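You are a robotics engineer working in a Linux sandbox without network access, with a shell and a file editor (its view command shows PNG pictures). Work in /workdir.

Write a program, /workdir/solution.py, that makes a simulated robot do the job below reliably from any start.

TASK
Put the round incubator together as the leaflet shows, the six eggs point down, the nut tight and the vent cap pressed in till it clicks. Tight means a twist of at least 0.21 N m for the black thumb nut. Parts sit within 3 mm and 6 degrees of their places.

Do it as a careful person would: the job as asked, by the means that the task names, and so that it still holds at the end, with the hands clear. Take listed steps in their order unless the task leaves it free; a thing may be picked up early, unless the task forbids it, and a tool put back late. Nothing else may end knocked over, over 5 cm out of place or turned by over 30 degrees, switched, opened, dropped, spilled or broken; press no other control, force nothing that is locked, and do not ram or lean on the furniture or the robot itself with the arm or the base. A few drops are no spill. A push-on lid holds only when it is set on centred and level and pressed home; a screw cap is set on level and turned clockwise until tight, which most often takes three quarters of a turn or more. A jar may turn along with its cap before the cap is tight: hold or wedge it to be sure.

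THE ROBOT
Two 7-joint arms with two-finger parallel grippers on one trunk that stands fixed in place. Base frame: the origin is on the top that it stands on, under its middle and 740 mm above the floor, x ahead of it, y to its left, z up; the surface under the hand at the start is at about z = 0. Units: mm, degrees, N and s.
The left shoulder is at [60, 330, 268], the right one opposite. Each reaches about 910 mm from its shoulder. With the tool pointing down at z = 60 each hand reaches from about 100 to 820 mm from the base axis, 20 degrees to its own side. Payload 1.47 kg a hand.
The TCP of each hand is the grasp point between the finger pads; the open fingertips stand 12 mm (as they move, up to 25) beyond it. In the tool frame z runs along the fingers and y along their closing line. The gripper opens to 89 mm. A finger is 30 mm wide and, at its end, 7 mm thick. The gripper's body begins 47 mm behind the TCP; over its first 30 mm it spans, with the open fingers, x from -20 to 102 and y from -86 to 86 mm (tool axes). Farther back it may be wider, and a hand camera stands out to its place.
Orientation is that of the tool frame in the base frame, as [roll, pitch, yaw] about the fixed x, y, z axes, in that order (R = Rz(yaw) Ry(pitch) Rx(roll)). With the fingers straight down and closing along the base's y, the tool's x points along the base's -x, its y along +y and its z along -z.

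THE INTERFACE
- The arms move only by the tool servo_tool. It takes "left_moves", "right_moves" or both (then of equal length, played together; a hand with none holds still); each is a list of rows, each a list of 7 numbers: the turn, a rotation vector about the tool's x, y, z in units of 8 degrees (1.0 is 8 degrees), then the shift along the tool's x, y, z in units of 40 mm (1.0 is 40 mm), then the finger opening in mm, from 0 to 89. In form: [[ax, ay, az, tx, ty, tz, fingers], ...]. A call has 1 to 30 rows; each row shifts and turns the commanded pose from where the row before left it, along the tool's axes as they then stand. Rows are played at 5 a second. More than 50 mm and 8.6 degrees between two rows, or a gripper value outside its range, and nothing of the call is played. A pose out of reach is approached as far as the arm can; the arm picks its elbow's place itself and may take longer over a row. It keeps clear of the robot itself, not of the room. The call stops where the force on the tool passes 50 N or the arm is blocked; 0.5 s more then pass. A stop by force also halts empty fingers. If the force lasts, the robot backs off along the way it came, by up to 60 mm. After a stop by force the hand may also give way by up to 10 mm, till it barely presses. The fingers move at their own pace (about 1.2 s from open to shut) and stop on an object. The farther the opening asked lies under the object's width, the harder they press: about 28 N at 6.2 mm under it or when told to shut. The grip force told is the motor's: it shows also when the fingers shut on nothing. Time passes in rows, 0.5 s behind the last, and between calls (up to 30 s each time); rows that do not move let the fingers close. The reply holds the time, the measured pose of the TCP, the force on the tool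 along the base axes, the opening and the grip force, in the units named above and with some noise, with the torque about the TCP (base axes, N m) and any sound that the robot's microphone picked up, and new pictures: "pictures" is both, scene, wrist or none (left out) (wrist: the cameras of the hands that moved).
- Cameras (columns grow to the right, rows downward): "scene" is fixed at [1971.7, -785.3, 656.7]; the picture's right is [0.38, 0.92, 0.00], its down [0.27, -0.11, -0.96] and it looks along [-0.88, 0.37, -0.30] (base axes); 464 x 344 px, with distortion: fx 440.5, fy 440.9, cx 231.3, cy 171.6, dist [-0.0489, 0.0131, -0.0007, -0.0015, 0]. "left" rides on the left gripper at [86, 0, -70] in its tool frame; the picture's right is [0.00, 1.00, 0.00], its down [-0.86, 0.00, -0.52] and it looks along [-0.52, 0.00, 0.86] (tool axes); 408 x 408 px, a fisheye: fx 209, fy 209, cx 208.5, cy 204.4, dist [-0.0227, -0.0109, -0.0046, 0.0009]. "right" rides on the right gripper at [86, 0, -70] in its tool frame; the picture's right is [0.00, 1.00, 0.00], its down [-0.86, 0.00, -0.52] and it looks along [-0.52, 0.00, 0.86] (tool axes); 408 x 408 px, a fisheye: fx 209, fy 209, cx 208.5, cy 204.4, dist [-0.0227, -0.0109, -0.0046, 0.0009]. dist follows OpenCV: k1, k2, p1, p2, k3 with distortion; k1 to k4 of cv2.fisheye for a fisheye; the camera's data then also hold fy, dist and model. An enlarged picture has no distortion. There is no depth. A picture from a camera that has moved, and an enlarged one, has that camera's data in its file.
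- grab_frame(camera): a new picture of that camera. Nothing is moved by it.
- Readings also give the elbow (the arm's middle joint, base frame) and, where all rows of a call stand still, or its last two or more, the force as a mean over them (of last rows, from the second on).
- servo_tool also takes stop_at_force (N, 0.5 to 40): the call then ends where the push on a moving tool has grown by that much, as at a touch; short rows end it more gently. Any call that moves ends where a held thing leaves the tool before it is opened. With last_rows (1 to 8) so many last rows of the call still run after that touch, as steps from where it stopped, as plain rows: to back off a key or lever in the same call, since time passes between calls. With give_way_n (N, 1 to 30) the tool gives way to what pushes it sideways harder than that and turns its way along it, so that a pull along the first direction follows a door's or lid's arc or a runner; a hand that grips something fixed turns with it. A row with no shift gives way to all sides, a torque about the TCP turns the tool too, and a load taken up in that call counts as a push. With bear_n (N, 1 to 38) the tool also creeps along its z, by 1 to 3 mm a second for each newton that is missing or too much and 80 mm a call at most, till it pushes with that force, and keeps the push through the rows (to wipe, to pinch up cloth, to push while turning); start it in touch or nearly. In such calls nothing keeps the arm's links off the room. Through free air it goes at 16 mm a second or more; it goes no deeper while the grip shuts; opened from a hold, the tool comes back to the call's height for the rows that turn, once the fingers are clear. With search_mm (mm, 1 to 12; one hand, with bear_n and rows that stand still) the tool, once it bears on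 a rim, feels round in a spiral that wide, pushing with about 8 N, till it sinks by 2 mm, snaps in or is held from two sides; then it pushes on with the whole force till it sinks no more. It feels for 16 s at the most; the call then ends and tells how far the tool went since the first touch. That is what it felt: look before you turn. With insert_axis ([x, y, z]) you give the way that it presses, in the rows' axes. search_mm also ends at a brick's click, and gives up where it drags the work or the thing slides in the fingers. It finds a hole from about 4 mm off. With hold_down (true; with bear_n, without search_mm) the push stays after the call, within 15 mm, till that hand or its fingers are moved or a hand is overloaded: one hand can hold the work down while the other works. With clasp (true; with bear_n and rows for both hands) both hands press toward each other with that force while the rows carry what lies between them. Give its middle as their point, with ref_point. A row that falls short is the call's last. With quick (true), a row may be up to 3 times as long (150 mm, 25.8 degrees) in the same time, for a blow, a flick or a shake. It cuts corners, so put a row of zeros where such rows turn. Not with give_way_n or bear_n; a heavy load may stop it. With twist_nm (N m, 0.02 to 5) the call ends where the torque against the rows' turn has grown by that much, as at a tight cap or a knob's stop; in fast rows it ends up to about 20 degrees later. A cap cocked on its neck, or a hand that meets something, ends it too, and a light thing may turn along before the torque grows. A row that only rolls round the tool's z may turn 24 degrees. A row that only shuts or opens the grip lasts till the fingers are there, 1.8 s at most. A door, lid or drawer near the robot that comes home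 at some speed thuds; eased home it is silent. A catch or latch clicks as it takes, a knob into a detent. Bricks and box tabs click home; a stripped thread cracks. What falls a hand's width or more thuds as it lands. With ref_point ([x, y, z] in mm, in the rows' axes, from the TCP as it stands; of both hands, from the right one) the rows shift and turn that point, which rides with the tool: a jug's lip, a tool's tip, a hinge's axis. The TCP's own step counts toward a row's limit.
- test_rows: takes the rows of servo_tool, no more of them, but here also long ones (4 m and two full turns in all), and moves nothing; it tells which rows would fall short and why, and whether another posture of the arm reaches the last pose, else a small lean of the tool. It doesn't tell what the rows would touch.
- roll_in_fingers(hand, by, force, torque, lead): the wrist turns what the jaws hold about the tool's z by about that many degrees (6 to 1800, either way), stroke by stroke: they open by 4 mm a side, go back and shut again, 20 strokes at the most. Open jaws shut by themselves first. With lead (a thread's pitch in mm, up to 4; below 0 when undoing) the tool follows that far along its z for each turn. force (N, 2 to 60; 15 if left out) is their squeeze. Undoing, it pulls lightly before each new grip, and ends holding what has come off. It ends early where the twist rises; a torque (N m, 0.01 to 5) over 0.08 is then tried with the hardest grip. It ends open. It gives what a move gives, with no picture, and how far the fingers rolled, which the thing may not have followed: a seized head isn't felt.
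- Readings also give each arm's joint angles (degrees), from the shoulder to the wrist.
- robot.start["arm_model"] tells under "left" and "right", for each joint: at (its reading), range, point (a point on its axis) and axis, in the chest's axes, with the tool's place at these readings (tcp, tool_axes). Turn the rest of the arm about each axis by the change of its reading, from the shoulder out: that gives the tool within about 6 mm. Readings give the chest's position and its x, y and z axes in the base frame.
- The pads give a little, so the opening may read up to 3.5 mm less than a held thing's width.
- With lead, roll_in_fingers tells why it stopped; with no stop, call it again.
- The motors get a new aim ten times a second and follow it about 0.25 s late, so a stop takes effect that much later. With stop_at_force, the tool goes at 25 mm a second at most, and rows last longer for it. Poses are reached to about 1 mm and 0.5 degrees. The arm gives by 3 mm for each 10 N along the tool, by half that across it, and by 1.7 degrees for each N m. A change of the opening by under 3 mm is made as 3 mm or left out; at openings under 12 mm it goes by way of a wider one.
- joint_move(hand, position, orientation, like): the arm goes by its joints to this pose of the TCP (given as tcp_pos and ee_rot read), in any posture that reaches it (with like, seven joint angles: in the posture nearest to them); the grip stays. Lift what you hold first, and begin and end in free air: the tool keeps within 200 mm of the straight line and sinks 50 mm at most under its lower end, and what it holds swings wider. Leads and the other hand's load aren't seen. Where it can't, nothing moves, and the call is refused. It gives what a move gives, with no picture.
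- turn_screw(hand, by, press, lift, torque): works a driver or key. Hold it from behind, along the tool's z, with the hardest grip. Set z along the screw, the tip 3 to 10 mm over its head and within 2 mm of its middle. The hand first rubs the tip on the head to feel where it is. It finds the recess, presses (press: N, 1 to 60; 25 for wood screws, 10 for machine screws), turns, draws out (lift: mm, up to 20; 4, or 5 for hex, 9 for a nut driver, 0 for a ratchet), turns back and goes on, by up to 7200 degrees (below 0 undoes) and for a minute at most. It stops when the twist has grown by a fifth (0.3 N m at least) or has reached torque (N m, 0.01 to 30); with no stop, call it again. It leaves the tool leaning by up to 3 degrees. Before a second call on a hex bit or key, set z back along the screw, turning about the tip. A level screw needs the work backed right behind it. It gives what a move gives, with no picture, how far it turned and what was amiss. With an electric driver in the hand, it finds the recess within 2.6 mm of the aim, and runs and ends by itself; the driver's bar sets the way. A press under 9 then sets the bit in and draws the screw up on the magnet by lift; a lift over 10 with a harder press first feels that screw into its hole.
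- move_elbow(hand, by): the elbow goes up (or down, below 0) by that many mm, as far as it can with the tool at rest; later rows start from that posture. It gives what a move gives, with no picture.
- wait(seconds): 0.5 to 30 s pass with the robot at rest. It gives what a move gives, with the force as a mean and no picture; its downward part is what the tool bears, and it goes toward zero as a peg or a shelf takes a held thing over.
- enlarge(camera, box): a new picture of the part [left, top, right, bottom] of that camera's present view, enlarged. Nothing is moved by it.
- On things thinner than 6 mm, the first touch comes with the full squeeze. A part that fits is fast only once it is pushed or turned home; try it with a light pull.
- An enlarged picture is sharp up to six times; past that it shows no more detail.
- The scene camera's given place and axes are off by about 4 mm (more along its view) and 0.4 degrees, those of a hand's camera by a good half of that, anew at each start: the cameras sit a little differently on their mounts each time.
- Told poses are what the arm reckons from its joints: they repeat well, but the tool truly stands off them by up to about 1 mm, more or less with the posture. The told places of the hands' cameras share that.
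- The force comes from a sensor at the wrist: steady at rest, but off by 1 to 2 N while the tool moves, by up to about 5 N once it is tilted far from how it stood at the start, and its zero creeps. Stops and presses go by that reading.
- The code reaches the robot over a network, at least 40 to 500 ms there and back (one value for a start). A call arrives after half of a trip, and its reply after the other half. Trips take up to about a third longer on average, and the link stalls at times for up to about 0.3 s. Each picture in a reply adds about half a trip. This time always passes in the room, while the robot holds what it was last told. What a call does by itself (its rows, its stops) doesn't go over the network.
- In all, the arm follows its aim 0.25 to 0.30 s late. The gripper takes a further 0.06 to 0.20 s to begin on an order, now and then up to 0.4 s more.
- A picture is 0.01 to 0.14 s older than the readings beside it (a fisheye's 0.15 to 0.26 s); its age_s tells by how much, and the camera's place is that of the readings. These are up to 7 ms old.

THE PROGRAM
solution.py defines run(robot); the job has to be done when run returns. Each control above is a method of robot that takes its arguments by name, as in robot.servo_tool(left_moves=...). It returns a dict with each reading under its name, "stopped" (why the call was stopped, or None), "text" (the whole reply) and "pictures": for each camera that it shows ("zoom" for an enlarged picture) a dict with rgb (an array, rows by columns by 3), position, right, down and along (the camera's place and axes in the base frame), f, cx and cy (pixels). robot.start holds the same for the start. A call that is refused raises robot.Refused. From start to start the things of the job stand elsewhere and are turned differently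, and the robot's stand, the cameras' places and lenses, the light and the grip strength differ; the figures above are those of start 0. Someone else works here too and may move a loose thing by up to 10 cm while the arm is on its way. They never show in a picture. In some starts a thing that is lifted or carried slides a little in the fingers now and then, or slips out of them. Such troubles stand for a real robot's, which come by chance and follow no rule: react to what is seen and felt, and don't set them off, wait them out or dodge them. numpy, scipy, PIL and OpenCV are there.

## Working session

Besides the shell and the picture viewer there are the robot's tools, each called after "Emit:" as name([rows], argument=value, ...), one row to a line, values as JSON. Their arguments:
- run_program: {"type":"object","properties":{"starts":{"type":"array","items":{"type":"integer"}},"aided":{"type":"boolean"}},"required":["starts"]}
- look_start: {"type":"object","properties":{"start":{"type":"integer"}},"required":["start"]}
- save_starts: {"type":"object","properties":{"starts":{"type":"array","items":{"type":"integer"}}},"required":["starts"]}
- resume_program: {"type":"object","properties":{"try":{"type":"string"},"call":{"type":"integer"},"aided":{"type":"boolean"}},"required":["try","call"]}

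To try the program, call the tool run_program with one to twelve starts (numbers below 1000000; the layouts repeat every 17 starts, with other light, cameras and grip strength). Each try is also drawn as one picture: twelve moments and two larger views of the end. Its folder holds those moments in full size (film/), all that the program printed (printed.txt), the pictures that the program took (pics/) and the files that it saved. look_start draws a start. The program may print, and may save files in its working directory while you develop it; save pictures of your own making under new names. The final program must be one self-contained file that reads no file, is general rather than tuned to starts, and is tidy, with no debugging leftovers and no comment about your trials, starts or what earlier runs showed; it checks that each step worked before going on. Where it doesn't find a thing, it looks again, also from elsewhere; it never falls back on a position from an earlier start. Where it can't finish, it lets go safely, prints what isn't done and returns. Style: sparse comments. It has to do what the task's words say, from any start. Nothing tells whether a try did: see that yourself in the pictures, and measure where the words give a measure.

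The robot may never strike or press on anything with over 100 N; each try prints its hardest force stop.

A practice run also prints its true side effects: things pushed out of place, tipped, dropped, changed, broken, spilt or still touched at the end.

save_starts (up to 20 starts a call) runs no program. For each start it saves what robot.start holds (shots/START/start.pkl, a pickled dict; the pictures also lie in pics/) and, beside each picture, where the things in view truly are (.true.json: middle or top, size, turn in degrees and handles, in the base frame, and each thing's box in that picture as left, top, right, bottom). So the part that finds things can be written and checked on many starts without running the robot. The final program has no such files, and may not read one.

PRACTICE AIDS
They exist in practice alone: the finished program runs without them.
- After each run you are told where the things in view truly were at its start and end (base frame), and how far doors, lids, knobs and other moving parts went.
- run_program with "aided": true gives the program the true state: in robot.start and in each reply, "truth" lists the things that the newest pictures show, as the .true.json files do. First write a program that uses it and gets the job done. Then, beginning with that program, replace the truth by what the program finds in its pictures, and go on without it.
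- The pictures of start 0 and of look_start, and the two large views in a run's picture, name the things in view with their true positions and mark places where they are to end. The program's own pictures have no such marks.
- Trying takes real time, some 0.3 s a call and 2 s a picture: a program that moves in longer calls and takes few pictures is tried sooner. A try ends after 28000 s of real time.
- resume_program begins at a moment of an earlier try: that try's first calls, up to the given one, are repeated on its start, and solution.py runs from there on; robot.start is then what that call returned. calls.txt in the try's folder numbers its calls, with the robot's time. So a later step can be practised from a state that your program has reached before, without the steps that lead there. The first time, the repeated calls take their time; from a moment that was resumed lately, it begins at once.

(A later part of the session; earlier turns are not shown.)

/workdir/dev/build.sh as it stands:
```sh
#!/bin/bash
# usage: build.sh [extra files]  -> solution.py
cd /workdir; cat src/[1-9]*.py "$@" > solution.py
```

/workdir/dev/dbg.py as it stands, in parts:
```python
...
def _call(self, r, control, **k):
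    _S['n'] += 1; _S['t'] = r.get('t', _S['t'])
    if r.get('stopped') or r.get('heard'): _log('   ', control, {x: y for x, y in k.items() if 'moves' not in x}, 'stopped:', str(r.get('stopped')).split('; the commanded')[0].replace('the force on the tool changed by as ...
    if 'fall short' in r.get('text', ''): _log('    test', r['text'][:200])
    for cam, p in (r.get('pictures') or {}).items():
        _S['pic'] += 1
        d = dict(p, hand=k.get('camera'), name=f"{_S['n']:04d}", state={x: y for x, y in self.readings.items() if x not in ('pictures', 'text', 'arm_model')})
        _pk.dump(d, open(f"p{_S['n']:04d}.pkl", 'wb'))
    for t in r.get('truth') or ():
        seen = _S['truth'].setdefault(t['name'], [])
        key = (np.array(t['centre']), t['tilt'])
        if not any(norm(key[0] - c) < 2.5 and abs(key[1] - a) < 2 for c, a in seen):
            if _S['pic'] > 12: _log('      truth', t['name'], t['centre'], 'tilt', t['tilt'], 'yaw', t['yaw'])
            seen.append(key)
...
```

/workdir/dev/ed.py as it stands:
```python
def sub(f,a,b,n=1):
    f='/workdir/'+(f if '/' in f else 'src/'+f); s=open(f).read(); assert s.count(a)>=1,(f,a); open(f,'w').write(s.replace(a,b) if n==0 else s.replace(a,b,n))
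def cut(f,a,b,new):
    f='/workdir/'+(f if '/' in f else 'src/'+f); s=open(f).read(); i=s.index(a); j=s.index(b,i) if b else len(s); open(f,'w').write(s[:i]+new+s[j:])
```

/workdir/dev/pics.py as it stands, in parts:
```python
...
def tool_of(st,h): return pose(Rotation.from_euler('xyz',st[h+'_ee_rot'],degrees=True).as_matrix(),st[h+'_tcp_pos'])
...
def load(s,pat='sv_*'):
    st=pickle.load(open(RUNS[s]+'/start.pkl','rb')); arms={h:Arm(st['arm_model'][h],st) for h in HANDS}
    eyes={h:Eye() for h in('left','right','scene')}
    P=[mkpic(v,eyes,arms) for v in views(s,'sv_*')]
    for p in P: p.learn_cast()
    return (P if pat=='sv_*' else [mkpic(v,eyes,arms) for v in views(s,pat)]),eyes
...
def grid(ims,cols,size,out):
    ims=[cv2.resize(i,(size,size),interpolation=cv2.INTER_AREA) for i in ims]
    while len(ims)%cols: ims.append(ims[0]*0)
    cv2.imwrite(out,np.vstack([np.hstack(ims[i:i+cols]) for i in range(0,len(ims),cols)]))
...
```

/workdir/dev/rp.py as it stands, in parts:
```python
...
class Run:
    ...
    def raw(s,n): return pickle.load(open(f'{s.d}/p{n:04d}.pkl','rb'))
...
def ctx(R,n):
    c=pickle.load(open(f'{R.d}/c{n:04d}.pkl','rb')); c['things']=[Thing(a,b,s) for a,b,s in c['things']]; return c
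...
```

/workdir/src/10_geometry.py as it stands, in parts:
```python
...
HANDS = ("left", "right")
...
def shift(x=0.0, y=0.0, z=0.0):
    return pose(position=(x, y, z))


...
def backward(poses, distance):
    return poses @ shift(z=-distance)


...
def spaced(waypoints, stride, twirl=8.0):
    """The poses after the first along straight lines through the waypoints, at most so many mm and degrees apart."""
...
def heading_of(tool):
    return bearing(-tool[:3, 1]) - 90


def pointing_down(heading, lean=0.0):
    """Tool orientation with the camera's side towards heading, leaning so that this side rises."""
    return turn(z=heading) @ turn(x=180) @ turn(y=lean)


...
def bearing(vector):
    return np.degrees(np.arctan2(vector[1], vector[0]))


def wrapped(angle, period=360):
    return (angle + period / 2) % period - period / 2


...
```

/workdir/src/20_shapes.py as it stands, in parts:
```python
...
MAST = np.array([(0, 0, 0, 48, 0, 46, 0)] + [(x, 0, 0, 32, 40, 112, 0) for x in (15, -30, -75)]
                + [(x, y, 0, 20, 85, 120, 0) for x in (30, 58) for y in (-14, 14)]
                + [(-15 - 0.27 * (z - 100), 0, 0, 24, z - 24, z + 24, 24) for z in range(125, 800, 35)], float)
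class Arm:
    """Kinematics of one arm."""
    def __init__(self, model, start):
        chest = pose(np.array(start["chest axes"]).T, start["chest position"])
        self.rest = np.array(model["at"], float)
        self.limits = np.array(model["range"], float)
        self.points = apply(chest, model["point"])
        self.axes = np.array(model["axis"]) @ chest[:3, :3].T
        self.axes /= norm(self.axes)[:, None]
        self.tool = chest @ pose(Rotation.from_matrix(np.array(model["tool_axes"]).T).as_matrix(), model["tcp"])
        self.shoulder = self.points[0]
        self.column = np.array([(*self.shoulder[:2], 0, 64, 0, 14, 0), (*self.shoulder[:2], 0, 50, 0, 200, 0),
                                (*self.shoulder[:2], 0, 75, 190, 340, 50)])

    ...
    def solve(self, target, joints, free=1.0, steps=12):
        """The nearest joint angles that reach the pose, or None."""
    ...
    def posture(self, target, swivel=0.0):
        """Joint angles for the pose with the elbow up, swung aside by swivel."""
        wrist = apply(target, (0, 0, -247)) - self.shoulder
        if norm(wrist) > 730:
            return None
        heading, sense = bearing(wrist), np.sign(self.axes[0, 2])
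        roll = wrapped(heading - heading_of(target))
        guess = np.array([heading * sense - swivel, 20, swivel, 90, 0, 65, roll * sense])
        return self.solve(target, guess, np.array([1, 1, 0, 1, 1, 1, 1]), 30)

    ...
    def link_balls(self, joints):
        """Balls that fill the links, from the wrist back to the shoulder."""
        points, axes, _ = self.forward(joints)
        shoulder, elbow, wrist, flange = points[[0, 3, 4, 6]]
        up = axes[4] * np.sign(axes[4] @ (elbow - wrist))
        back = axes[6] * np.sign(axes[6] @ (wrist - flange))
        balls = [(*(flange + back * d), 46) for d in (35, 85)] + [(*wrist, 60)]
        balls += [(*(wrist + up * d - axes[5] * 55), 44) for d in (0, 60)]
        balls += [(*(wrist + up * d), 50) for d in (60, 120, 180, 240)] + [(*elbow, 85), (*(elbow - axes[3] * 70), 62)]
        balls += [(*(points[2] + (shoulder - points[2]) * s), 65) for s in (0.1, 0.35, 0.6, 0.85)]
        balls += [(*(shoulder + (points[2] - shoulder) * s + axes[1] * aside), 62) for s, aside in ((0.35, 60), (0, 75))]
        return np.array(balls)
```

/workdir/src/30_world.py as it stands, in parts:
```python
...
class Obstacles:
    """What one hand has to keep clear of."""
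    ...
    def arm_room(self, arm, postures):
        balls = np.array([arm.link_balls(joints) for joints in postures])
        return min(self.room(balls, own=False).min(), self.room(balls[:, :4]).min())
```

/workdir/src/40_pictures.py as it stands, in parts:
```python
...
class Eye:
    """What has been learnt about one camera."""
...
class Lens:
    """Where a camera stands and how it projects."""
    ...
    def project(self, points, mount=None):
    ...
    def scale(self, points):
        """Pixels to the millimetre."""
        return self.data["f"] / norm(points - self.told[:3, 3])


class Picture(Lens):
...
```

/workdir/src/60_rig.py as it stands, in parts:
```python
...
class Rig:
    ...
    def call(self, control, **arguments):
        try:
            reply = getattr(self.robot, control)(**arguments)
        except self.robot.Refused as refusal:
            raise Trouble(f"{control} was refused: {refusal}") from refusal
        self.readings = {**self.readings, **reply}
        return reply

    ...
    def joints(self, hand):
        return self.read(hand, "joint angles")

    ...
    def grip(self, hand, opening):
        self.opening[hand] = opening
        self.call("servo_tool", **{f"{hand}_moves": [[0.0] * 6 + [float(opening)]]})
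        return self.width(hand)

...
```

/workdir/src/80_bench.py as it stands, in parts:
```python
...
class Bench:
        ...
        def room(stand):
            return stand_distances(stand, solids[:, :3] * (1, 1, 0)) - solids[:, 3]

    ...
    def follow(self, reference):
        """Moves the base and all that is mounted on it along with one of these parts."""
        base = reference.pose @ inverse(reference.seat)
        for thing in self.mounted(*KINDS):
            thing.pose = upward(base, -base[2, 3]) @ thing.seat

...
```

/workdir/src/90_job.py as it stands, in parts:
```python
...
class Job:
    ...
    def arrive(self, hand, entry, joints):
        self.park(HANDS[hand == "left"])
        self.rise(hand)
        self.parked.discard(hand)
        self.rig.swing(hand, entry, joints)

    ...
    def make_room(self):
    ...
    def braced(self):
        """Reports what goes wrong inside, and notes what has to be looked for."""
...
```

```bash
cd /workdir && sed -n 218,250p runs/060_start198/log.txt | cut -c1-250; cat > dev/t33.py <<'E'
from rp import *
R=Run('060_start198')
for n in(501,504,513):
    if not glob.glob(f'{R.d}/c{n:04d}.pkl'): continue
    c=ctx(R,n); st=R.raw(n)['state']; j=np.array(st['left_joint angles']); arm=R.arms['left']
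    print(n,j,st['left_tcp_pos'],st['left_ee_rot'],st['left_elbow'])
    ob=Obstacles(c['things'],c['stand'],MAST,arm.column); B=arm.link_balls(j)
    print(np.c_[B,ob.room(B,own=False)][:11]); print('stand',c['stand'])
    print('swivel-0 posture',arm.posture(tool_of(st,'left')))
E
cd dev; ls ../runs/060_start198/c050*; python t33.py
```

```text
 956.1 #486   measure carousel [0.7 0.7] [488.1  99.   42. ] tilt 0.0 yaw 28.0 moved [-0.03  0.25  0.  ]
 961.7 #488       truth clear dome [487.0, 100.0, 107.0] tilt 0 yaw 163.0
 967.3 #492     servo_tool {'stop_at_force': 4.5} stopped: stopped in row 7 (right hand): touch heard: None
 967.3 #492       truth clear dome [488.0, 101.0, 96.0] tilt 0 yaw 163.0
 967.3 #492   lower [ 0.91  0.74 -0.2 ] [ 0.1  0.  -1.4]
 970.0 #495   measure dome [0.9 0.9] [489.1 100.4  48. ] tilt 0.1 yaw -17.0 moved [0.1  0.68 0.  ]
 970.0 #495 PLAN cap left [868.8  23.1   0. ] tilt 0.0 yaw 0.0 lean 60 heading -30 -> [680. 180.   0.] tilt 0.0 yaw 0.0 relay
 982.6 #501   examine 1 cap 0.95 [866.6  24.4   0. ] tilt 0.0 yaw 0.0 moved [-2.19  1.3   0.  ]
 987.0 #503     servo_tool {'stop_at_force': 5} stopped: stopped in row 11 (left hand): the arm was blocked (forearm on something outside) heard: None
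 987.0 #504   measure cap [0.92 0.92] [867.   24.3   0. ] tilt 0.0 yaw 0.0 moved [ 0.35 -0.06  0.  ]
 987.0 #504 !! take the fingers did not get around the cap
 987.0 #504 PLAN cap left [867.   24.3   0. ] tilt 0.0 yaw 0.0 lean 45 heading 0 -> [680. 180.   0.] tilt 0.0 yaw -15.0 relay
 998.5 #510   examine 1 cap 0.95 [866.9  23.7   0. ] tilt 0.0 yaw 0.0 moved [-0.07 -0.64 -0.  ]
1003.2 #513   measure cap [0.97 0.97] [867.1  23.3  -0. ] tilt 0.0 yaw 0.0 moved [ 0.14 -0.34 -0.  ]
1005.6 #514   take True 39.2 15.7
1009.1 #515       truth vent cap [679.0, 180.0, 41.0] tilt 0 yaw -51.0
1009.1 #516   hold [0.96] [-0.25 -1.25 -0.25  0.    0.02 -0.  ] width 39.2
1012.5 #518       truth vent cap [680.0, 178.0, 17.0] tilt 0 yaw -51.0
1017.6 #522     servo_tool {'stop_at_force': 4.5} stopped: stopped in row 5 (left hand): touch heard: None
1017.6 #522       truth vent cap [680.0, 179.0, 13.0] tilt 0 yaw -51.0
1017.6 #522   lower [0.32 0.19 0.2 ] [-1.2 -0.5  0.3]
1020.3 #524 PLAN cap left [680.3 180.2   0. ] tilt 0.0 yaw -15.0 lean 0 heading -15 -> [488.1  99.  135. ] tilt 0.0 yaw -17.0 final
1032.2 #529   examine 1 cap 0.96 [681.6 179.7   0. ] tilt 0.0 yaw -15.0 moved [ 1.25 -0.5   0.  ]
1036.8 #532   measure cap [0.81 0.81] [680.9 179.9   0. ] tilt 0.0 yaw -15.0 moved [-0.69  0.23  0.  ]
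1039.2 #533   take True 39.2 16.7
1044.0 #534       truth vent cap [487.0, 99.0, 178.0] tilt 0 yaw -52.0
1044.0 #535   hold [0.76] [-0.27 -1.25  0.01 -0.   -0.23  0.  ] width 39.2
1044.0 #536   measure dome [0.12 0.8 ] [488.7 103.1  48. ] tilt 0.0 yaw -17.0 moved [-0.29  3.41 -0.  ]
1045.8 #537       truth vent cap [489.0, 102.0, 178.0] tilt 1 yaw -52.0
1047.5 #538       truth vent cap [488.0, 101.0, 160.0] tilt 1 yaw -52.0
1053.0 #542     servo_tool {'stop_at_force': 4.5} stopped: stopped in row 7 (left hand): touch heard: None
1053.0 #542       truth vent cap [489.0, 102.0, 147.0] tilt 0 yaw -52.0
1053.0 #542   lower [ 0.41 -0.1  -0.72] [-0.9 -1.   0.1]
../runs/060_start198/c0501.pkl
../runs/060_start198/c0504.pkl
501 [  16.3   59.     8.7   66.1  131.5    5.7 -142.9] [804.6, 60.3, 68.8] [-179.9, -60.1, -30.3] [324.0, 245.1, 375.0]
[[665.97 141.02 160.15  46.    60.93]
 [628.5  162.74 185.15  46.    53.89]
 [622.66 113.04 243.55  60.    77.61]
 [659.02 142.58 272.37  44.   138.75]
 [614.53 164.21 306.33  44.   154.09]
 [578.17 134.67 277.51  50.   102.46]
 [533.68 156.3  311.46  50.   125.2 ]
 [489.2  177.93 345.42  50.   150.  ]
 [444.71 199.55 379.38  50.   150.  ]
 [324.43 244.55 374.29  85.   115.  ]
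 [299.81 179.66 383.36  62.   138.  ]]
stand [[   1.      0.03   -0.09  815.11]
 [  -0.09    0.29   -0.95 -215.74]
 [  -0.      0.96    0.29   92.63]
 [   0.      0.      0.      1.  ]]
swivel-0 posture [  21.86   58.06    0.     68.24  129.96    9.44 -134.58]
504 [ 21.9  77.7   6.9  42.2  89.6   2.2 -98.6] [856.4, 29.8, 47.5] [-180.0, -60.8, -29.7] [334.2, 213.1, 280.1]
[[716.28 110.4  136.81  46.    90.81]
 [678.39 132.   161.26  46.    70.52]
 [636.94  69.18 177.05  60.    32.72]
 [664.1   63.12 224.49  44.   102.33]
 [617.69  86.97 254.11  44.   101.18]
 [590.53  93.02 206.67  50.    40.96]
 [544.11 116.87 236.29  50.    49.2 ]
 [497.7  140.72 265.91  50.    74.21]
 [451.29 164.57 295.53  50.   110.83]
 [333.52 213.4  279.35  85.   113.09]
 [305.97 149.58 287.56  62.   138.  ]]
stand [[   1.      0.03   -0.09  815.11]
 [  -0.09    0.29   -0.95 -215.74]
 [  -0.      0.96    0.29   92.63]
 [   0.      0.      0.      1.  ]]
swivel-0 posture [ 24.41  77.47   0.    42.3   95.65   4.66 -98.26]
513 [ 23.3  84.9  -1.6  29.  -33.8  27.7  48.5] [861.1, 23.9, 35.2] [179.9, -45.2, 0.1] [332.9, 214.0, 242.0]
[[729.87  23.64 165.9   46.   119.9 ]
 [694.38  23.67 201.11  46.   114.55]
 [650.43  80.56 173.79  60.    39.1 ]
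 [621.39  44.14 144.54  44.    22.33]
 [570.68  65.07 168.84  44.     6.96]
 [599.72 101.49 198.08  50.    36.42]
 [549.   122.42 222.37  50.    38.95]
 [498.29 143.34 246.66  50.    55.69]
 [447.57 164.27 270.96  50.    88.38]
 [332.85 214.24 241.64  85.    83.95]
 [305.37 149.89 239.69  62.   103.33]]
stand [[   1.      0.03   -0.09  815.11]
 [  -0.09    0.29   -0.95 -215.74]
 [  -0.      0.96    0.29   92.63]
 [   0.      0.      0.      1.  ]]
swivel-0 posture [ 22.84  84.94   0.    28.93 -35.86  27.94  49.15]
```

```bash
cd /workdir && cat > dev/t33.py <<'E'
from rp import *
R=Run('060_start198')
c=ctx(R,501); st=R.raw(501)['state']; j=np.array(st['left_joint angles']); arm=R.arms['left']
ob=Obstacles(c['things'],c['stand'],MAST,arm.column); tool=tool_of(st,'left'); grip=backward(tool,-75)
print(grip[:3,3])
for p in spaced([tool,grip],8):
    j=arm.solve(p,j)
    if j is None: print('none'); break
    print(p[:3,3],j,ob.arm_room(arm,[j]).round(1),arm.link_balls(j)[2])
for sw in(0,-25,25,-50,50):
    j=arm.posture(grip,sw); print('swivel',sw,j, j is not None and ob.arm_room(arm,[j]).round(1))
    if j is not None:
        for q in arm.follow(j,spaced([grip,tool],20)) or (): print('    ',q,ob.arm_room(arm,[q]).round(1))
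print(arm.limits)
E
cd dev; python t33.py; grep -l "blocked" ../runs/*/log.txt | while read f; do echo $f; grep "blocked" $f | cut -c1-220; done; sed -n 500,505p ../runs/060_start198/calls.txt | cut -c1-300
```

```text
[860.8   27.61  31.41]
[810.22  57.03  65.06] [  16.2    60.98    9.76   63.31  128.92    4.71 -141.08] 54.5 [626.69 108.48 239.25  60.  ]
[815.84  53.76  61.32] [  16.13   63.13   10.92   60.41  125.81    3.6  -138.88] 54.9 [630.38 103.75 233.89  60.  ]
[821.46  50.49  57.58] [  16.08   65.36   12.26   57.46  121.88    2.44 -136.06] 55.6 [633.52  98.73 227.96  60.  ]
[827.08  47.22  53.85] [  16.11   67.67   13.68   54.56  116.93    1.32 -132.31] 56.7 [635.85  93.36 221.13  60.  ]
[832.7   43.96  50.11] [  16.37   69.96   14.82   51.84  110.89    0.43 -127.26] 58.2 [637.1   87.68 212.93  60.  ]
[838.32  40.69  46.37] [  17.06   72.15   15.03   49.42  104.19    0.03 -120.79] 50.9 [637.25  82.05 203.02  60.  ]
[843.94  37.42  42.63] [  18.23   74.26   13.84   47.12   97.71    0.29 -113.33] 42.3 [636.82  77.11 191.66  60.  ]
[849.56  34.15  38.89] [  19.75   76.48   11.39   44.61   92.      1.1  -105.5 ] 33.5 [636.49  73.31 179.44  60.  ]
[855.18  30.88  35.15] [ 21.4   79.01   8.09  41.6   86.96   2.29 -97.51] 25.2 [636.58  70.82 166.7   60.  ]
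[860.8   27.61  31.41] [ 22.99  82.08   4.11  37.79  82.23   3.76 -89.11] 17.5 [637.08  69.78 153.35  60.  ]
swivel 0 [ 24.29  82.11   0.    37.61  86.41   5.14 -89.4 ] 17.8
     [  20.31   74.93    9.17   46.22   97.89    2.04 -109.36] 37.6
     [  16.52   69.89   14.47   51.93  111.02    0.58 -127.1 ] 58.2
     [  14.45   64.82   14.66   58.03  124.35    1.65 -140.54] 55.2
     [  14.1    59.5    12.23   65.13  132.62    4.25 -146.77] 54.4
swivel -25 [ 32.24  83.39 -25.    38.87 108.38  13.62 -87.51] 14.5
     [  32.48   75.14  -20.25   49.6   116.24   13.65 -101.27] 27.1
     [  32.73   68.95  -18.71   57.87  122.44   14.62 -110.16] 36.6
     [  33.28   63.66  -18.51   65.19  127.17   16.02 -116.38] 45.0
     [  33.98   58.96  -18.86   71.76  130.58   17.49 -120.82] 53.1
swivel 25 None False
swivel -50 [ 40.14  88.01 -50.    42.28 126.44  22.49 -80.75] 1.2
     [ 43.95  81.48 -47.74  53.64 130.74  24.87 -89.35] 11.9
     [ 46.85  76.48 -47.24  62.33 133.53  27.07 -94.73] 16.2
     [ 49.37  72.19 -47.36  69.72 135.4   29.03 -98.67] 21.8
     [  51.64   68.31  -47.78   76.23  136.63   30.76 -101.77] 28.9
swivel 50 [ -0.2   94.23  50.    37.88 -80.78   3.28  22.49] -24.1
     [ -2.63  86.54  39.65  45.79 -91.41  -0.94  43.27] 3.9
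     [  -2.8    80.2    32.32   49.48 -107.2    -4.21   66.69] 40.7
     [  -5.76   75.81   35.16   54.32 -127.77   -2.83   85.92] 55.2
     [ -11.06   72.6    41.07   62.37 -137.21    0.79   91.3 ] 54.4
[[-175.  175.]
 [-116.  118.]
 [-175.  175.]
 [  -3.  181.]
 [-175.  175.]
 [ -95.  178.]
 [-175.  175.]]
../runs/031_start11/log.txt
 872.2 #393     servo_tool {'stop_at_force': 5} stopped: stopped in row 10 (left hand): the arm was blocked heard: None
 887.6 #400     servo_tool {} stopped: stopped in row 9 (right hand): the arm was blocked heard: None
 887.6 #400 !! take the right hand did not get through: stopped in row 9 (right hand): the arm was blocked; the commanded pose is now the measured one
../runs/060_start198/log.txt
 987.0 #503     servo_tool {'stop_at_force': 5} stopped: stopped in row 11 (left hand): the arm was blocked (forearm on something outside) heard: None
500 982.6 s servo_tool
501 982.8 s enlarge
502 984.1 s servo_tool
503 987.0 s servo_tool
504 987.1 s enlarge
505 990.9 s servo_tool
```

```bash
cd /workdir && cat runs/060_start198/printed.txt | head; ls runs/060_start198/film; grep -n "blocked" -B6 -A4 runs/031_start11/log.txt | cut -c1-220
```

```text
the base is not where it was expected
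twist 0.4
the right arm cannot go the planned way
the right arm cannot go the planned way
the fingers did not get around the cap
The incubator is put together.
00_0s.png
01_36s.png
02_72s.png
03_130s.png
04_189s.png
05_237s.png
06_337s.png
07_421s.png
08_624s.png
09_868s.png
10_964s.png
11_1078s.png
213- 851.5 #382     servo_tool {'stop_at_force': 4.5} stopped: stopped in row 7 (right hand): touch heard: None
214- 851.5 #382       truth clear dome [488.0, 100.0, 96.0] tilt 0 yaw 178.0
215- 851.5 #382   lower [ 0.05  0.76 -0.87] [ 0.4  0.7 -1.3]
216- 854.3 #385   measure dome [0.9 0.9] [487.8  98.5  48. ] tilt 0.3 yaw -3.4 moved [ 0.95 -0.67  0.  ]
217- 854.3 #385 PLAN cap left [868.   22.2   0. ] tilt 0.0 yaw 0.0 lean 60 heading -30 -> [680. 180.   0.] tilt 0.0 yaw 0.0 relay
218- 867.3 #391   examine cap 0.95 [867.9  23.2   0. ] tilt 0.0 yaw 0.0 moved [-0.08  1.01  0.  ]
219: 872.2 #393     servo_tool {'stop_at_force': 5} stopped: stopped in row 10 (left hand): the arm was blocked heard: None
220- 872.2 #394   measure cap [0.95 0.95] [868.1  23.2   0. ] tilt 0.0 yaw 0.0 moved [ 0.2  -0.04  0.  ]
221- 872.2 #394 !! take the fingers did not get around the cap
222- 872.2 #394 PLAN cap right [868.1  23.2   0. ] tilt 0.0 yaw 0.0 lean 60 heading 15 -> [540. -80.   0.] tilt 0.0 yaw 0.0 relay
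223: 887.6 #400     servo_tool {} stopped: stopped in row 9 (right hand): the arm was blocked heard: None
224- 887.6 #400       truth leaflet [806.0, -345.0, 130.0] tilt 73 yaw -5.0
225: 887.6 #400 !! take the right hand did not get through: stopped in row 9 (right hand): the arm was blocked; the commanded pose is now the measured one
226- 887.6 #400 PLAN cap left [868.1  23.2   0. ] tilt 0.0 yaw 0.0 lean 45 heading 0 -> [680. 180.   0.] tilt 0.0 yaw -15.0 relay
227- 901.3 #407   examine cap 0.95 [868.   22.8   0. ] tilt 0.0 yaw 0.0 moved [-0.08 -0.39 -0.  ]
228- 906.5 #410   measure cap [0.97 0.97] [868.  23.   0.] tilt 0.0 yaw 0.0 moved [0.01 0.16 0.  ]
229- 909.4 #411   take True 39.5 16.4
```

View /workdir/runs/060_start198/film.png

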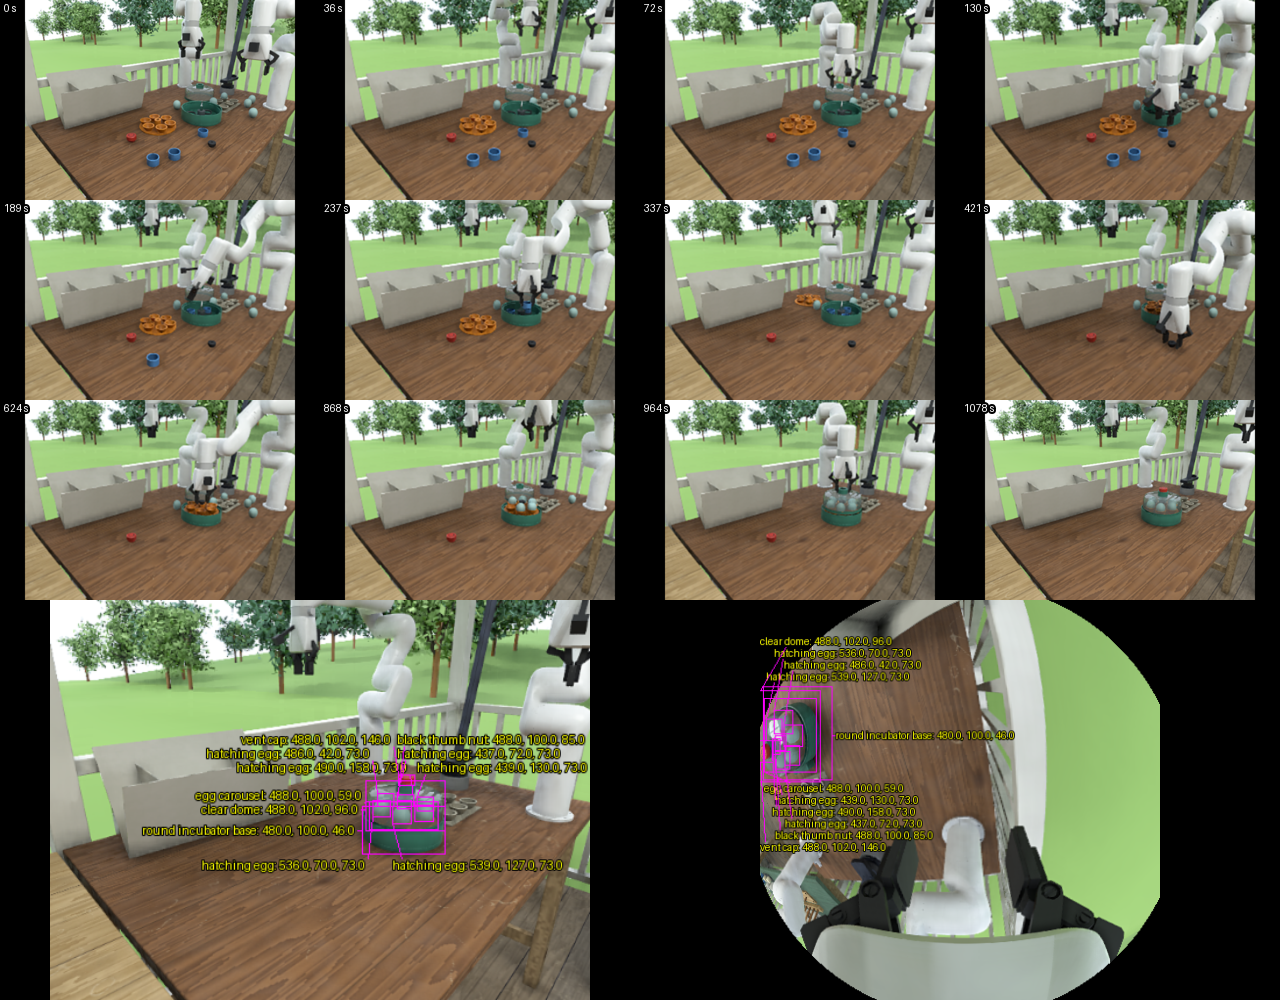

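```bash
cd /workdir && cat > dev/a14.py <<'E'
from rp import *
R=Run('060_start198')
ims=[]
def draw(p,st,hands):
    k=3; im=cv2.resize(p.data['rgb'][...,::-1],None,fx=k,fy=k,interpolation=cv2.INTER_CUBIC); pts=[]
    for h in hands:
        B=R.arms[h].link_balls(np.array(st[h+'_joint angles']))
        for i,b in enumerate(B[:11]):
            u=(p.project(b[:3])+.5)*k; cv2.circle(im,tuple(u.astype(int)),int(b[3]*p.scale(b[:3])*k),(0,0,255) if i in(3,4) else (255,0,0),1,cv2.LINE_AA)
    return im
p=Picture(R.start['pictures']['scene'],Eye(),np.eye(4)); ims.append(draw(p,R.start,HANDS))
print(R.start['left_joint angles'],R.start['right_joint angles'])
R=Run('060_start194'); p=Picture(R.start['pictures']['scene'],Eye(),np.eye(4)); ims.append(draw(p,R.start,HANDS))
cv2.imwrite('/tmp/a.png',np.hstack([i[:600,500:1392] for i in ims]))
E
cd dev; python a14.py
```

```text
[41.7, -29.8, -30.1, 135.7, -15.2, 71.3, -160.1] [36.2, -9.9, 3.4, 117.6, 0.6, 72.4, -140.7]
```

View /tmp/a.png

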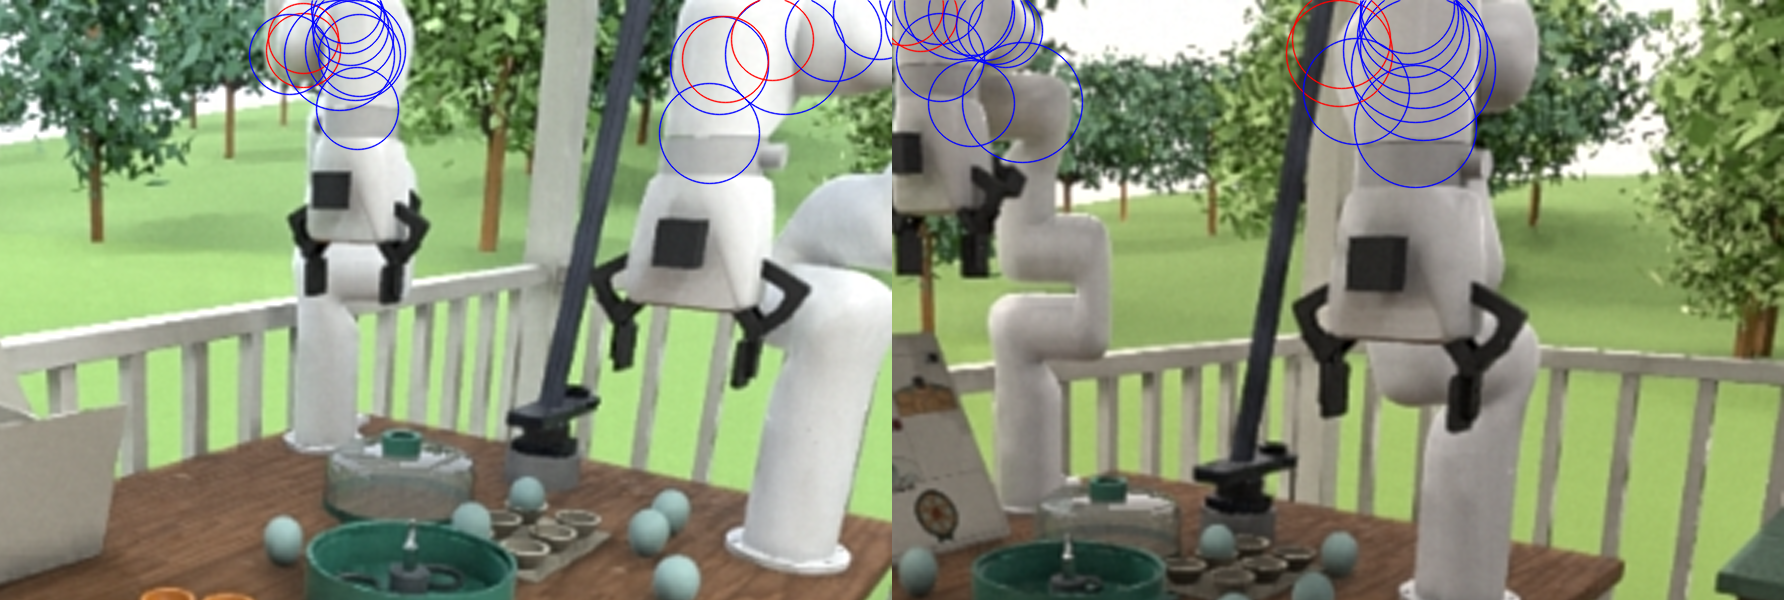

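```bash
cd /workdir && cat > dev/e24.py <<'E'


def run(robot):
    import pickle
    job = Job(robot); rig = job.rig; job.make_room(); out = []
    for hand, places in (("left", [((560, 150, 170), -20, 0, 0), ((700, 100, 200), 60, 45, 0), ((750, 100, 200), -60, 50, 0), ((560, 150, 170), -20, 0, 50)]), ("right", [((560, -100, 170), 20, 0, 0), ((700, -50, 200), 80, 45, 0), ((750, -50, 200), -30, 50, 0), ((560, -100, 170), 20, 0, -50)])):
        for place, heading, lean, sw in places:
            target = shift(*place) @ pointing_down(heading, lean)
            j = rig.arms[hand].posture(target, sw)
            if j is None: continue
            with job.braced():
                job.arrive(hand, target, j)
                pts = rig.lenses and Lens(robot.start["pictures"]["scene"], Eye(), np.eye(4)).project(rig.arms[hand].link_balls(rig.joints(hand))[:11, :3])
                m = np.clip(pts.mean(0), (90, 90), (374, 254))
                r = rig.call("enlarge", camera="scene", box=np.r_[m - 90, m + 90].round().astype(int).tolist())
                out.append((hand, rig.joints(hand), r["pictures"]["zoom"]))
    pickle.dump((dict(robot.start), out), open("arms.pkl", "wb"))
E
dev/build.sh dev/e24.py
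```

```text
(no output)
```

Emit:
run_program(starts=[198], aided=true)

```text
start 198: the program ran to its end; ended at 54 s after 29 calls; force stops 0; side effects: none; picture: runs/061_start198/film.png
truly, at the start (base frame, mm): round incubator base middle [480.0, 100.0, 46.0], turned -92.0 degrees; water pot middle [631.0, 203.0, 13.0], turned 6.0 degrees; water pot middle [831.0, 216.0, 13.0], turned -22.0 degrees; water pot middle [904.0, 186.0, 13.0], turned -32.0 degrees; egg carousel middle [704.0, 8.0, 17.0], turned -179.0 degrees; hatching egg middle [311.0, 67.0, 31.0], turned -180.0 degrees; hatching egg middle [180.0, 215.0, 27.0], turned -109.0 degrees; hatching egg middle [179.0, 67.0, 31.0], turned -180.0 degrees; hatching egg middle [302.0, 290.0, 27.0], turned -85.0 degrees; hatching egg middle [486.0, -60.0, 27.0], turned -29.0 degrees; hatching egg middle [92.0, 207.0, 27.0], turned -53.0 degrees; clear dome middle [233.0, -80.0, 48.0], turned -180.0 degrees; black thumb nut middle [677.0, 273.0, 9.0], turned -83.0 degrees; vent cap middle [866.0, 22.0, 13.0], turned -37.0 degrees; hatching egg holder middle [245.0, 100.0, 13.0], turned -180.0 degrees
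truly, at the end (base frame, mm): round incubator base middle [480.0, 100.0, 46.0], turned -92.0 degrees; water pot middle [631.0, 203.0, 13.0], turned 6.0 degrees; water pot middle [831.0, 216.0, 13.0], turned -22.0 degrees; water pot middle [904.0, 186.0, 13.0], turned -32.0 degrees; egg carousel middle [704.0, 8.0, 17.0], turned -179.0 degrees; hatching egg middle [311.0, 67.0, 31.0], turned -180.0 degrees; hatching egg middle [180.0, 215.0, 27.0], turned -109.0 degrees; hatching egg middle [179.0, 67.0, 31.0], turned -180.0 degrees; hatching egg middle [302.0, 290.0, 27.0], turned -85.0 degrees; hatching egg middle [486.0, -60.0, 27.0], turned -29.0 degrees; hatching egg middle [92.0, 207.0, 27.0], turned -53.0 degrees; clear dome middle [233.0, -80.0, 48.0], turned -180.0 degrees; black thumb nut middle [677.0, 273.0, 9.0], turned -83.0 degrees; vent cap middle [866.0, 22.0, 13.0], turned -37.0 degrees; leaflet middle [803.0, -343.0, 130.0], turned -6.0 degrees; hatching egg holder middle [245.0, 100.0, 13.0], turned -180.0 degrees
```

```bash
cd /workdir && dev/build.sh dev/dbg.py; cat > dev/a15.py <<'E'
from rp import *
st,out=pickle.load(open('../runs/061_start198/arms.pkl','rb')); ims=[]
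for h,j,d in out:
    p=Picture(d,Eye(),np.eye(4)); arm=Arm(st['arm_model'][h],st); k=2
    im=cv2.resize(p.data['rgb'][...,::-1],None,fx=k,fy=k,interpolation=cv2.INTER_CUBIC)
    for i,b in enumerate(arm.link_balls(j)):
        u=(p.project(b[:3])+.5)*k; cv2.circle(im,tuple(u.astype(int)),int(b[3]*p.scale(b[:3])*k),(0,0,255) if i in(3,4) else (0,160,255) if i in (10,15,16) else (255,0,0),1,cv2.LINE_AA)
    cv2.putText(im,f'{h} {j.round().astype(int)}',(8,30),0,.8,(0,0,0),2); ims.append(im)
grid(ims,3,640,'/tmp/a.png')
E
cd dev; python a15.py
```

```text
(no output)
```

View /tmp/a.png

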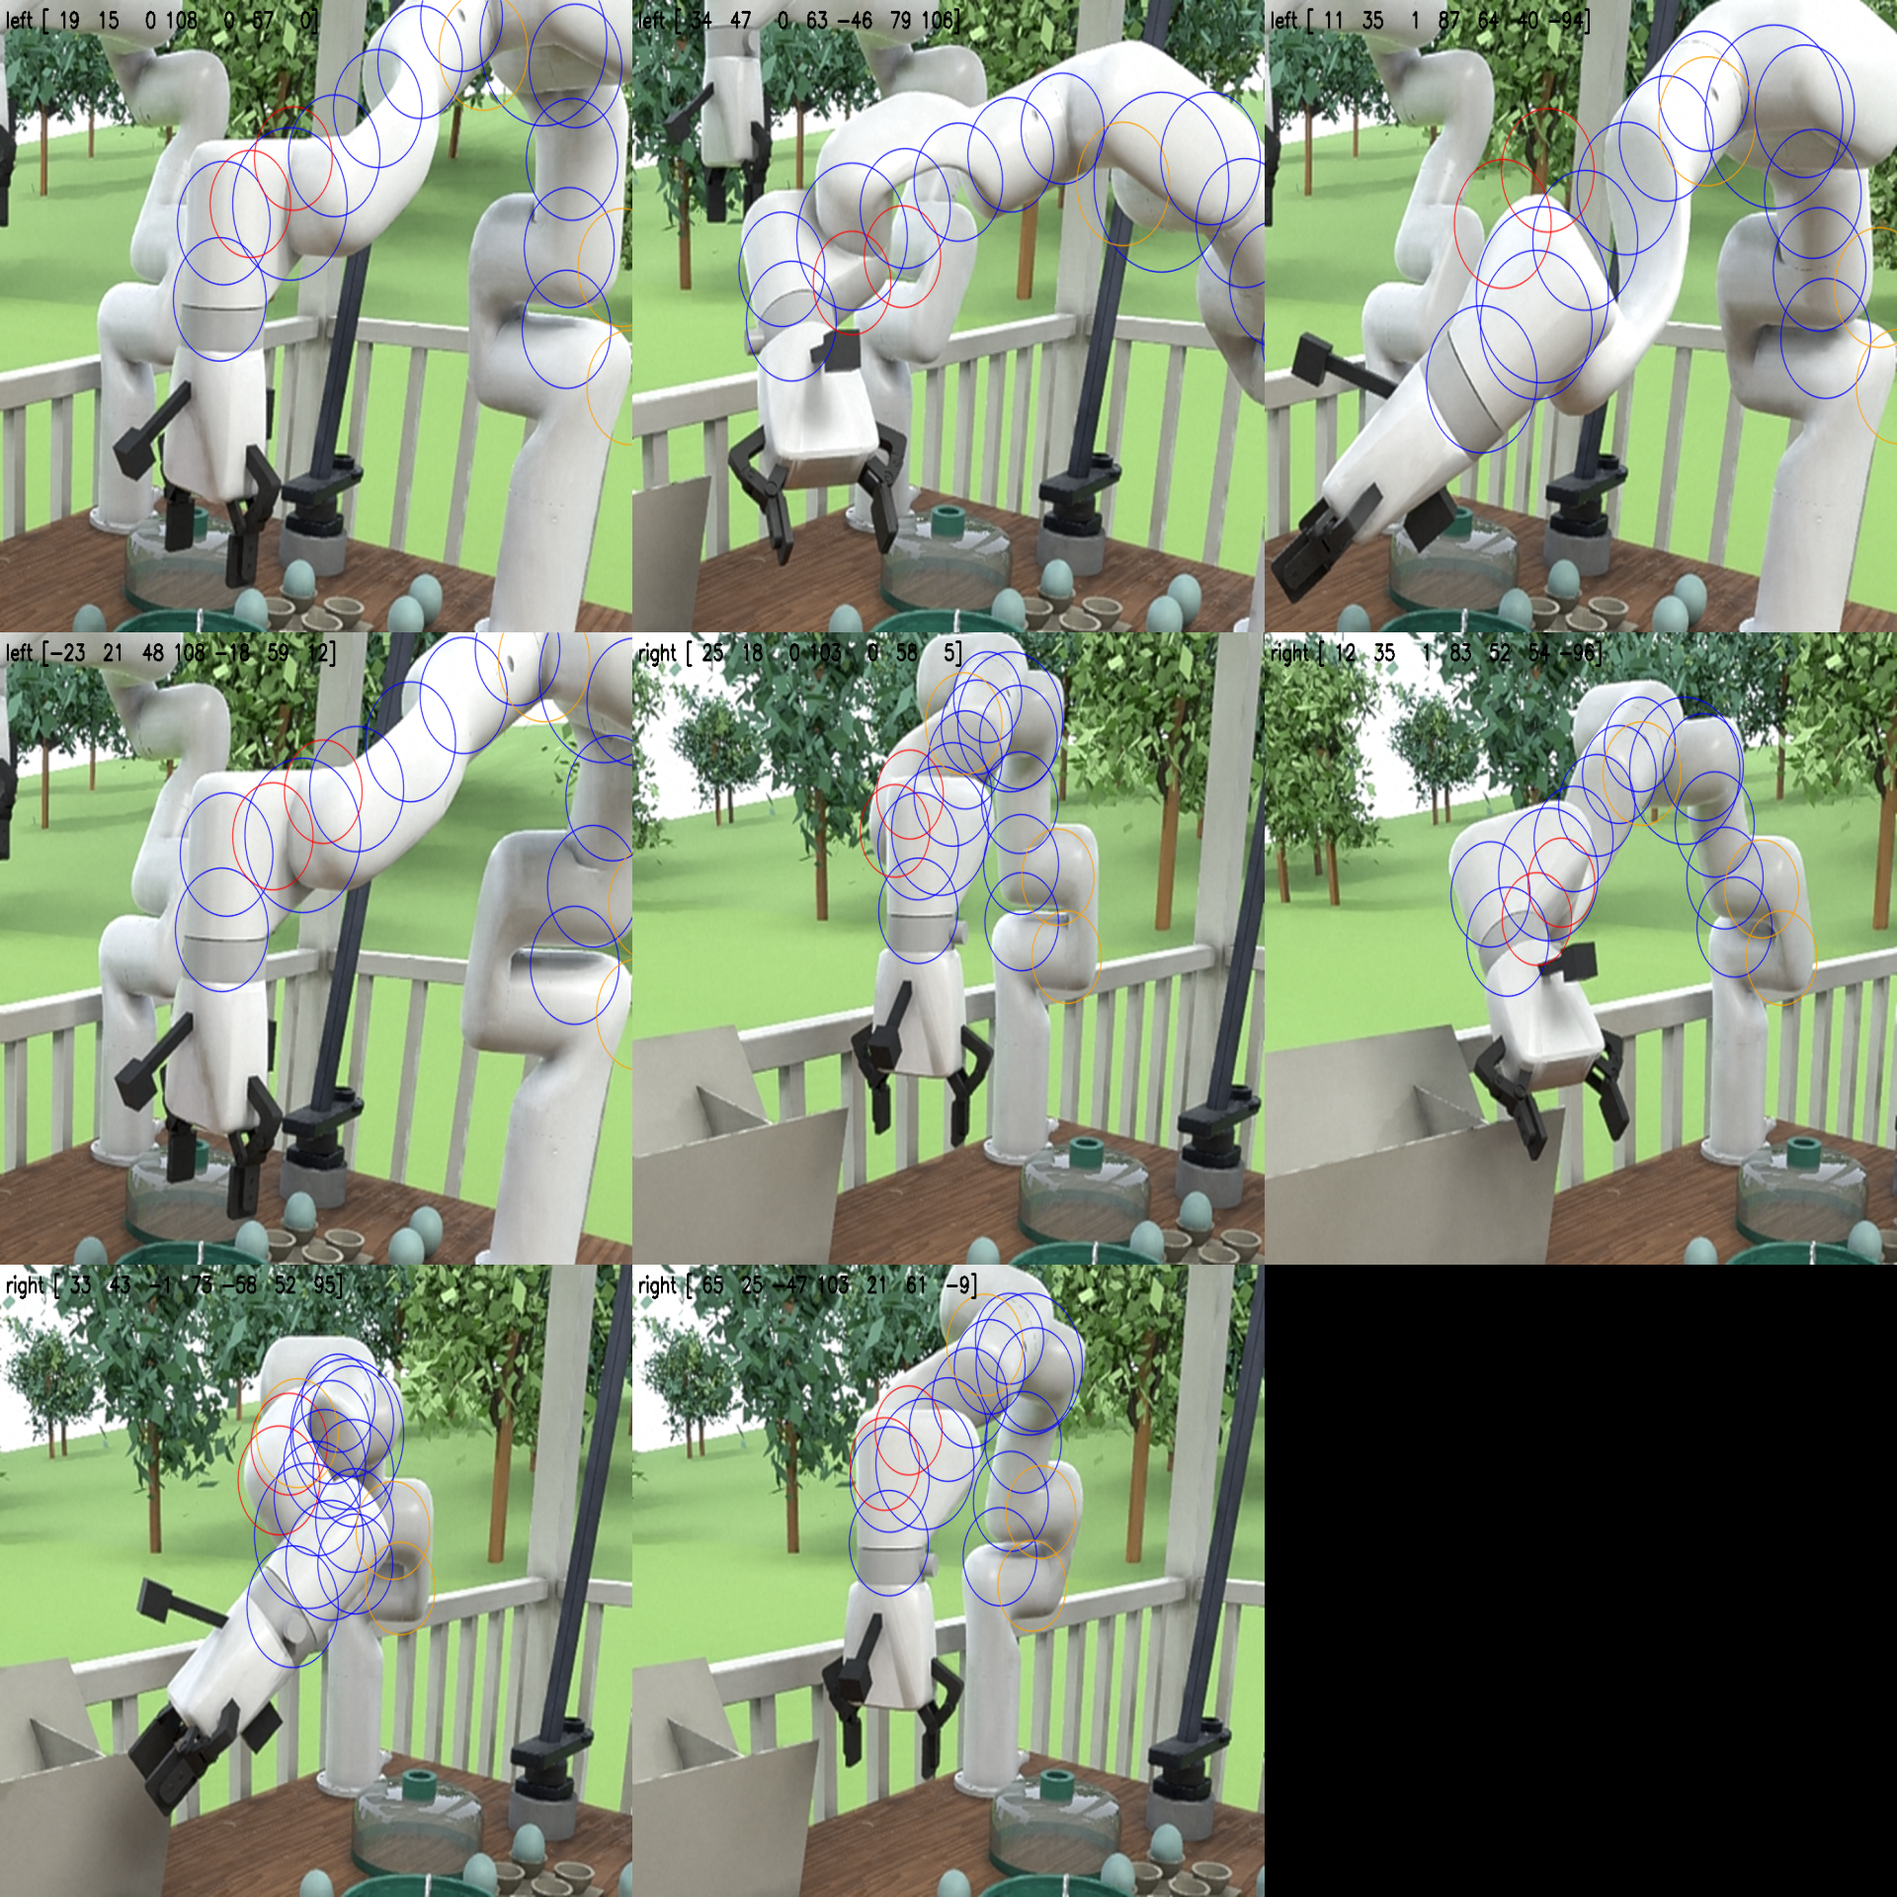

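```bash
cd /workdir && python - <<'E'
import sys; sys.path.insert(0,'dev')
from ed import *
sub('src/20_shapes.py','''        self.shoulder = self.points[0]
''','''        self.shoulder, self.sense = self.points[0], np.sign(self.axes[0, 2])    # the arms are mirror images
''')
sub('src/20_shapes.py','''        heading, sense = bearing(wrist), np.sign(self.axes[0, 2])
        roll = wrapped(heading - heading_of(target))
        guess = np.array([heading * sense - swivel, 20, swivel, 90, 0, 65, roll * sense])
''','''        roll = wrapped(bearing(wrist) - heading_of(target))
        guess = np.array([bearing(wrist) * self.sense - swivel, 20, swivel, 90, 0, 65, roll * self.sense])
''')
cut('src/20_shapes.py','        balls = [(*(flange + back * d), 46)',None,'''        aside = axes * self.sense
        balls = [(*(flange + back * d), 46) for d in (35, 85)] + [(*wrist, 60)]
        balls += [(*(wrist + up * d - aside[5] * out), 44) for d, out in ((0, 58), (55, 62), (110, 58), (160, 36))]
        balls += [(*(wrist + up * d), 50) for d in (180, 240)] + [(*elbow, 85), (*(elbow - aside[3] * 70), 62)]
        balls += [(*(points[2] + (shoulder - points[2]) * s), 65) for s in (0.1, 0.35, 0.6, 0.85)]
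        balls += [(*(shoulder + (points[2] - shoulder) * s + aside[1] * out), 62) for s, out in ((0.35, 60), (0, 75))]
        return np.array(balls)
''')
E
cd dev; sed -i 's/if i in(3,4) else/if i in(3,4,5,6) else/' a15.py; python a15.py; python - <<'E'
from rp import *
R=Run('060_start198'); print([ (a.sense) for a in R.arms.values()])
for n in(501,504,513):
    c=ctx(R,n); st=R.raw(n)['state']; j=np.array(st['left_joint angles']); arm=R.arms['left']
    ob=Obstacles(c['things'],c['stand'],MAST,arm.column); print(n,ob.room(arm.link_balls(j),own=False)[:11])
E
```

```text
[np.float64(-1.0), np.float64(1.0)]
501 [ 60.93  53.89  77.61  51.65  59.04  88.42 130.56 150.   150.   115.   138.  ]
504 [ 90.81  70.52  32.72  -5.56 -14.44  -2.7   39.1   74.21 110.83 113.09 138.  ]
513 [119.9  114.55  39.1   98.28  90.36  91.32  81.74  55.69  88.38  83.95 126.77]
```

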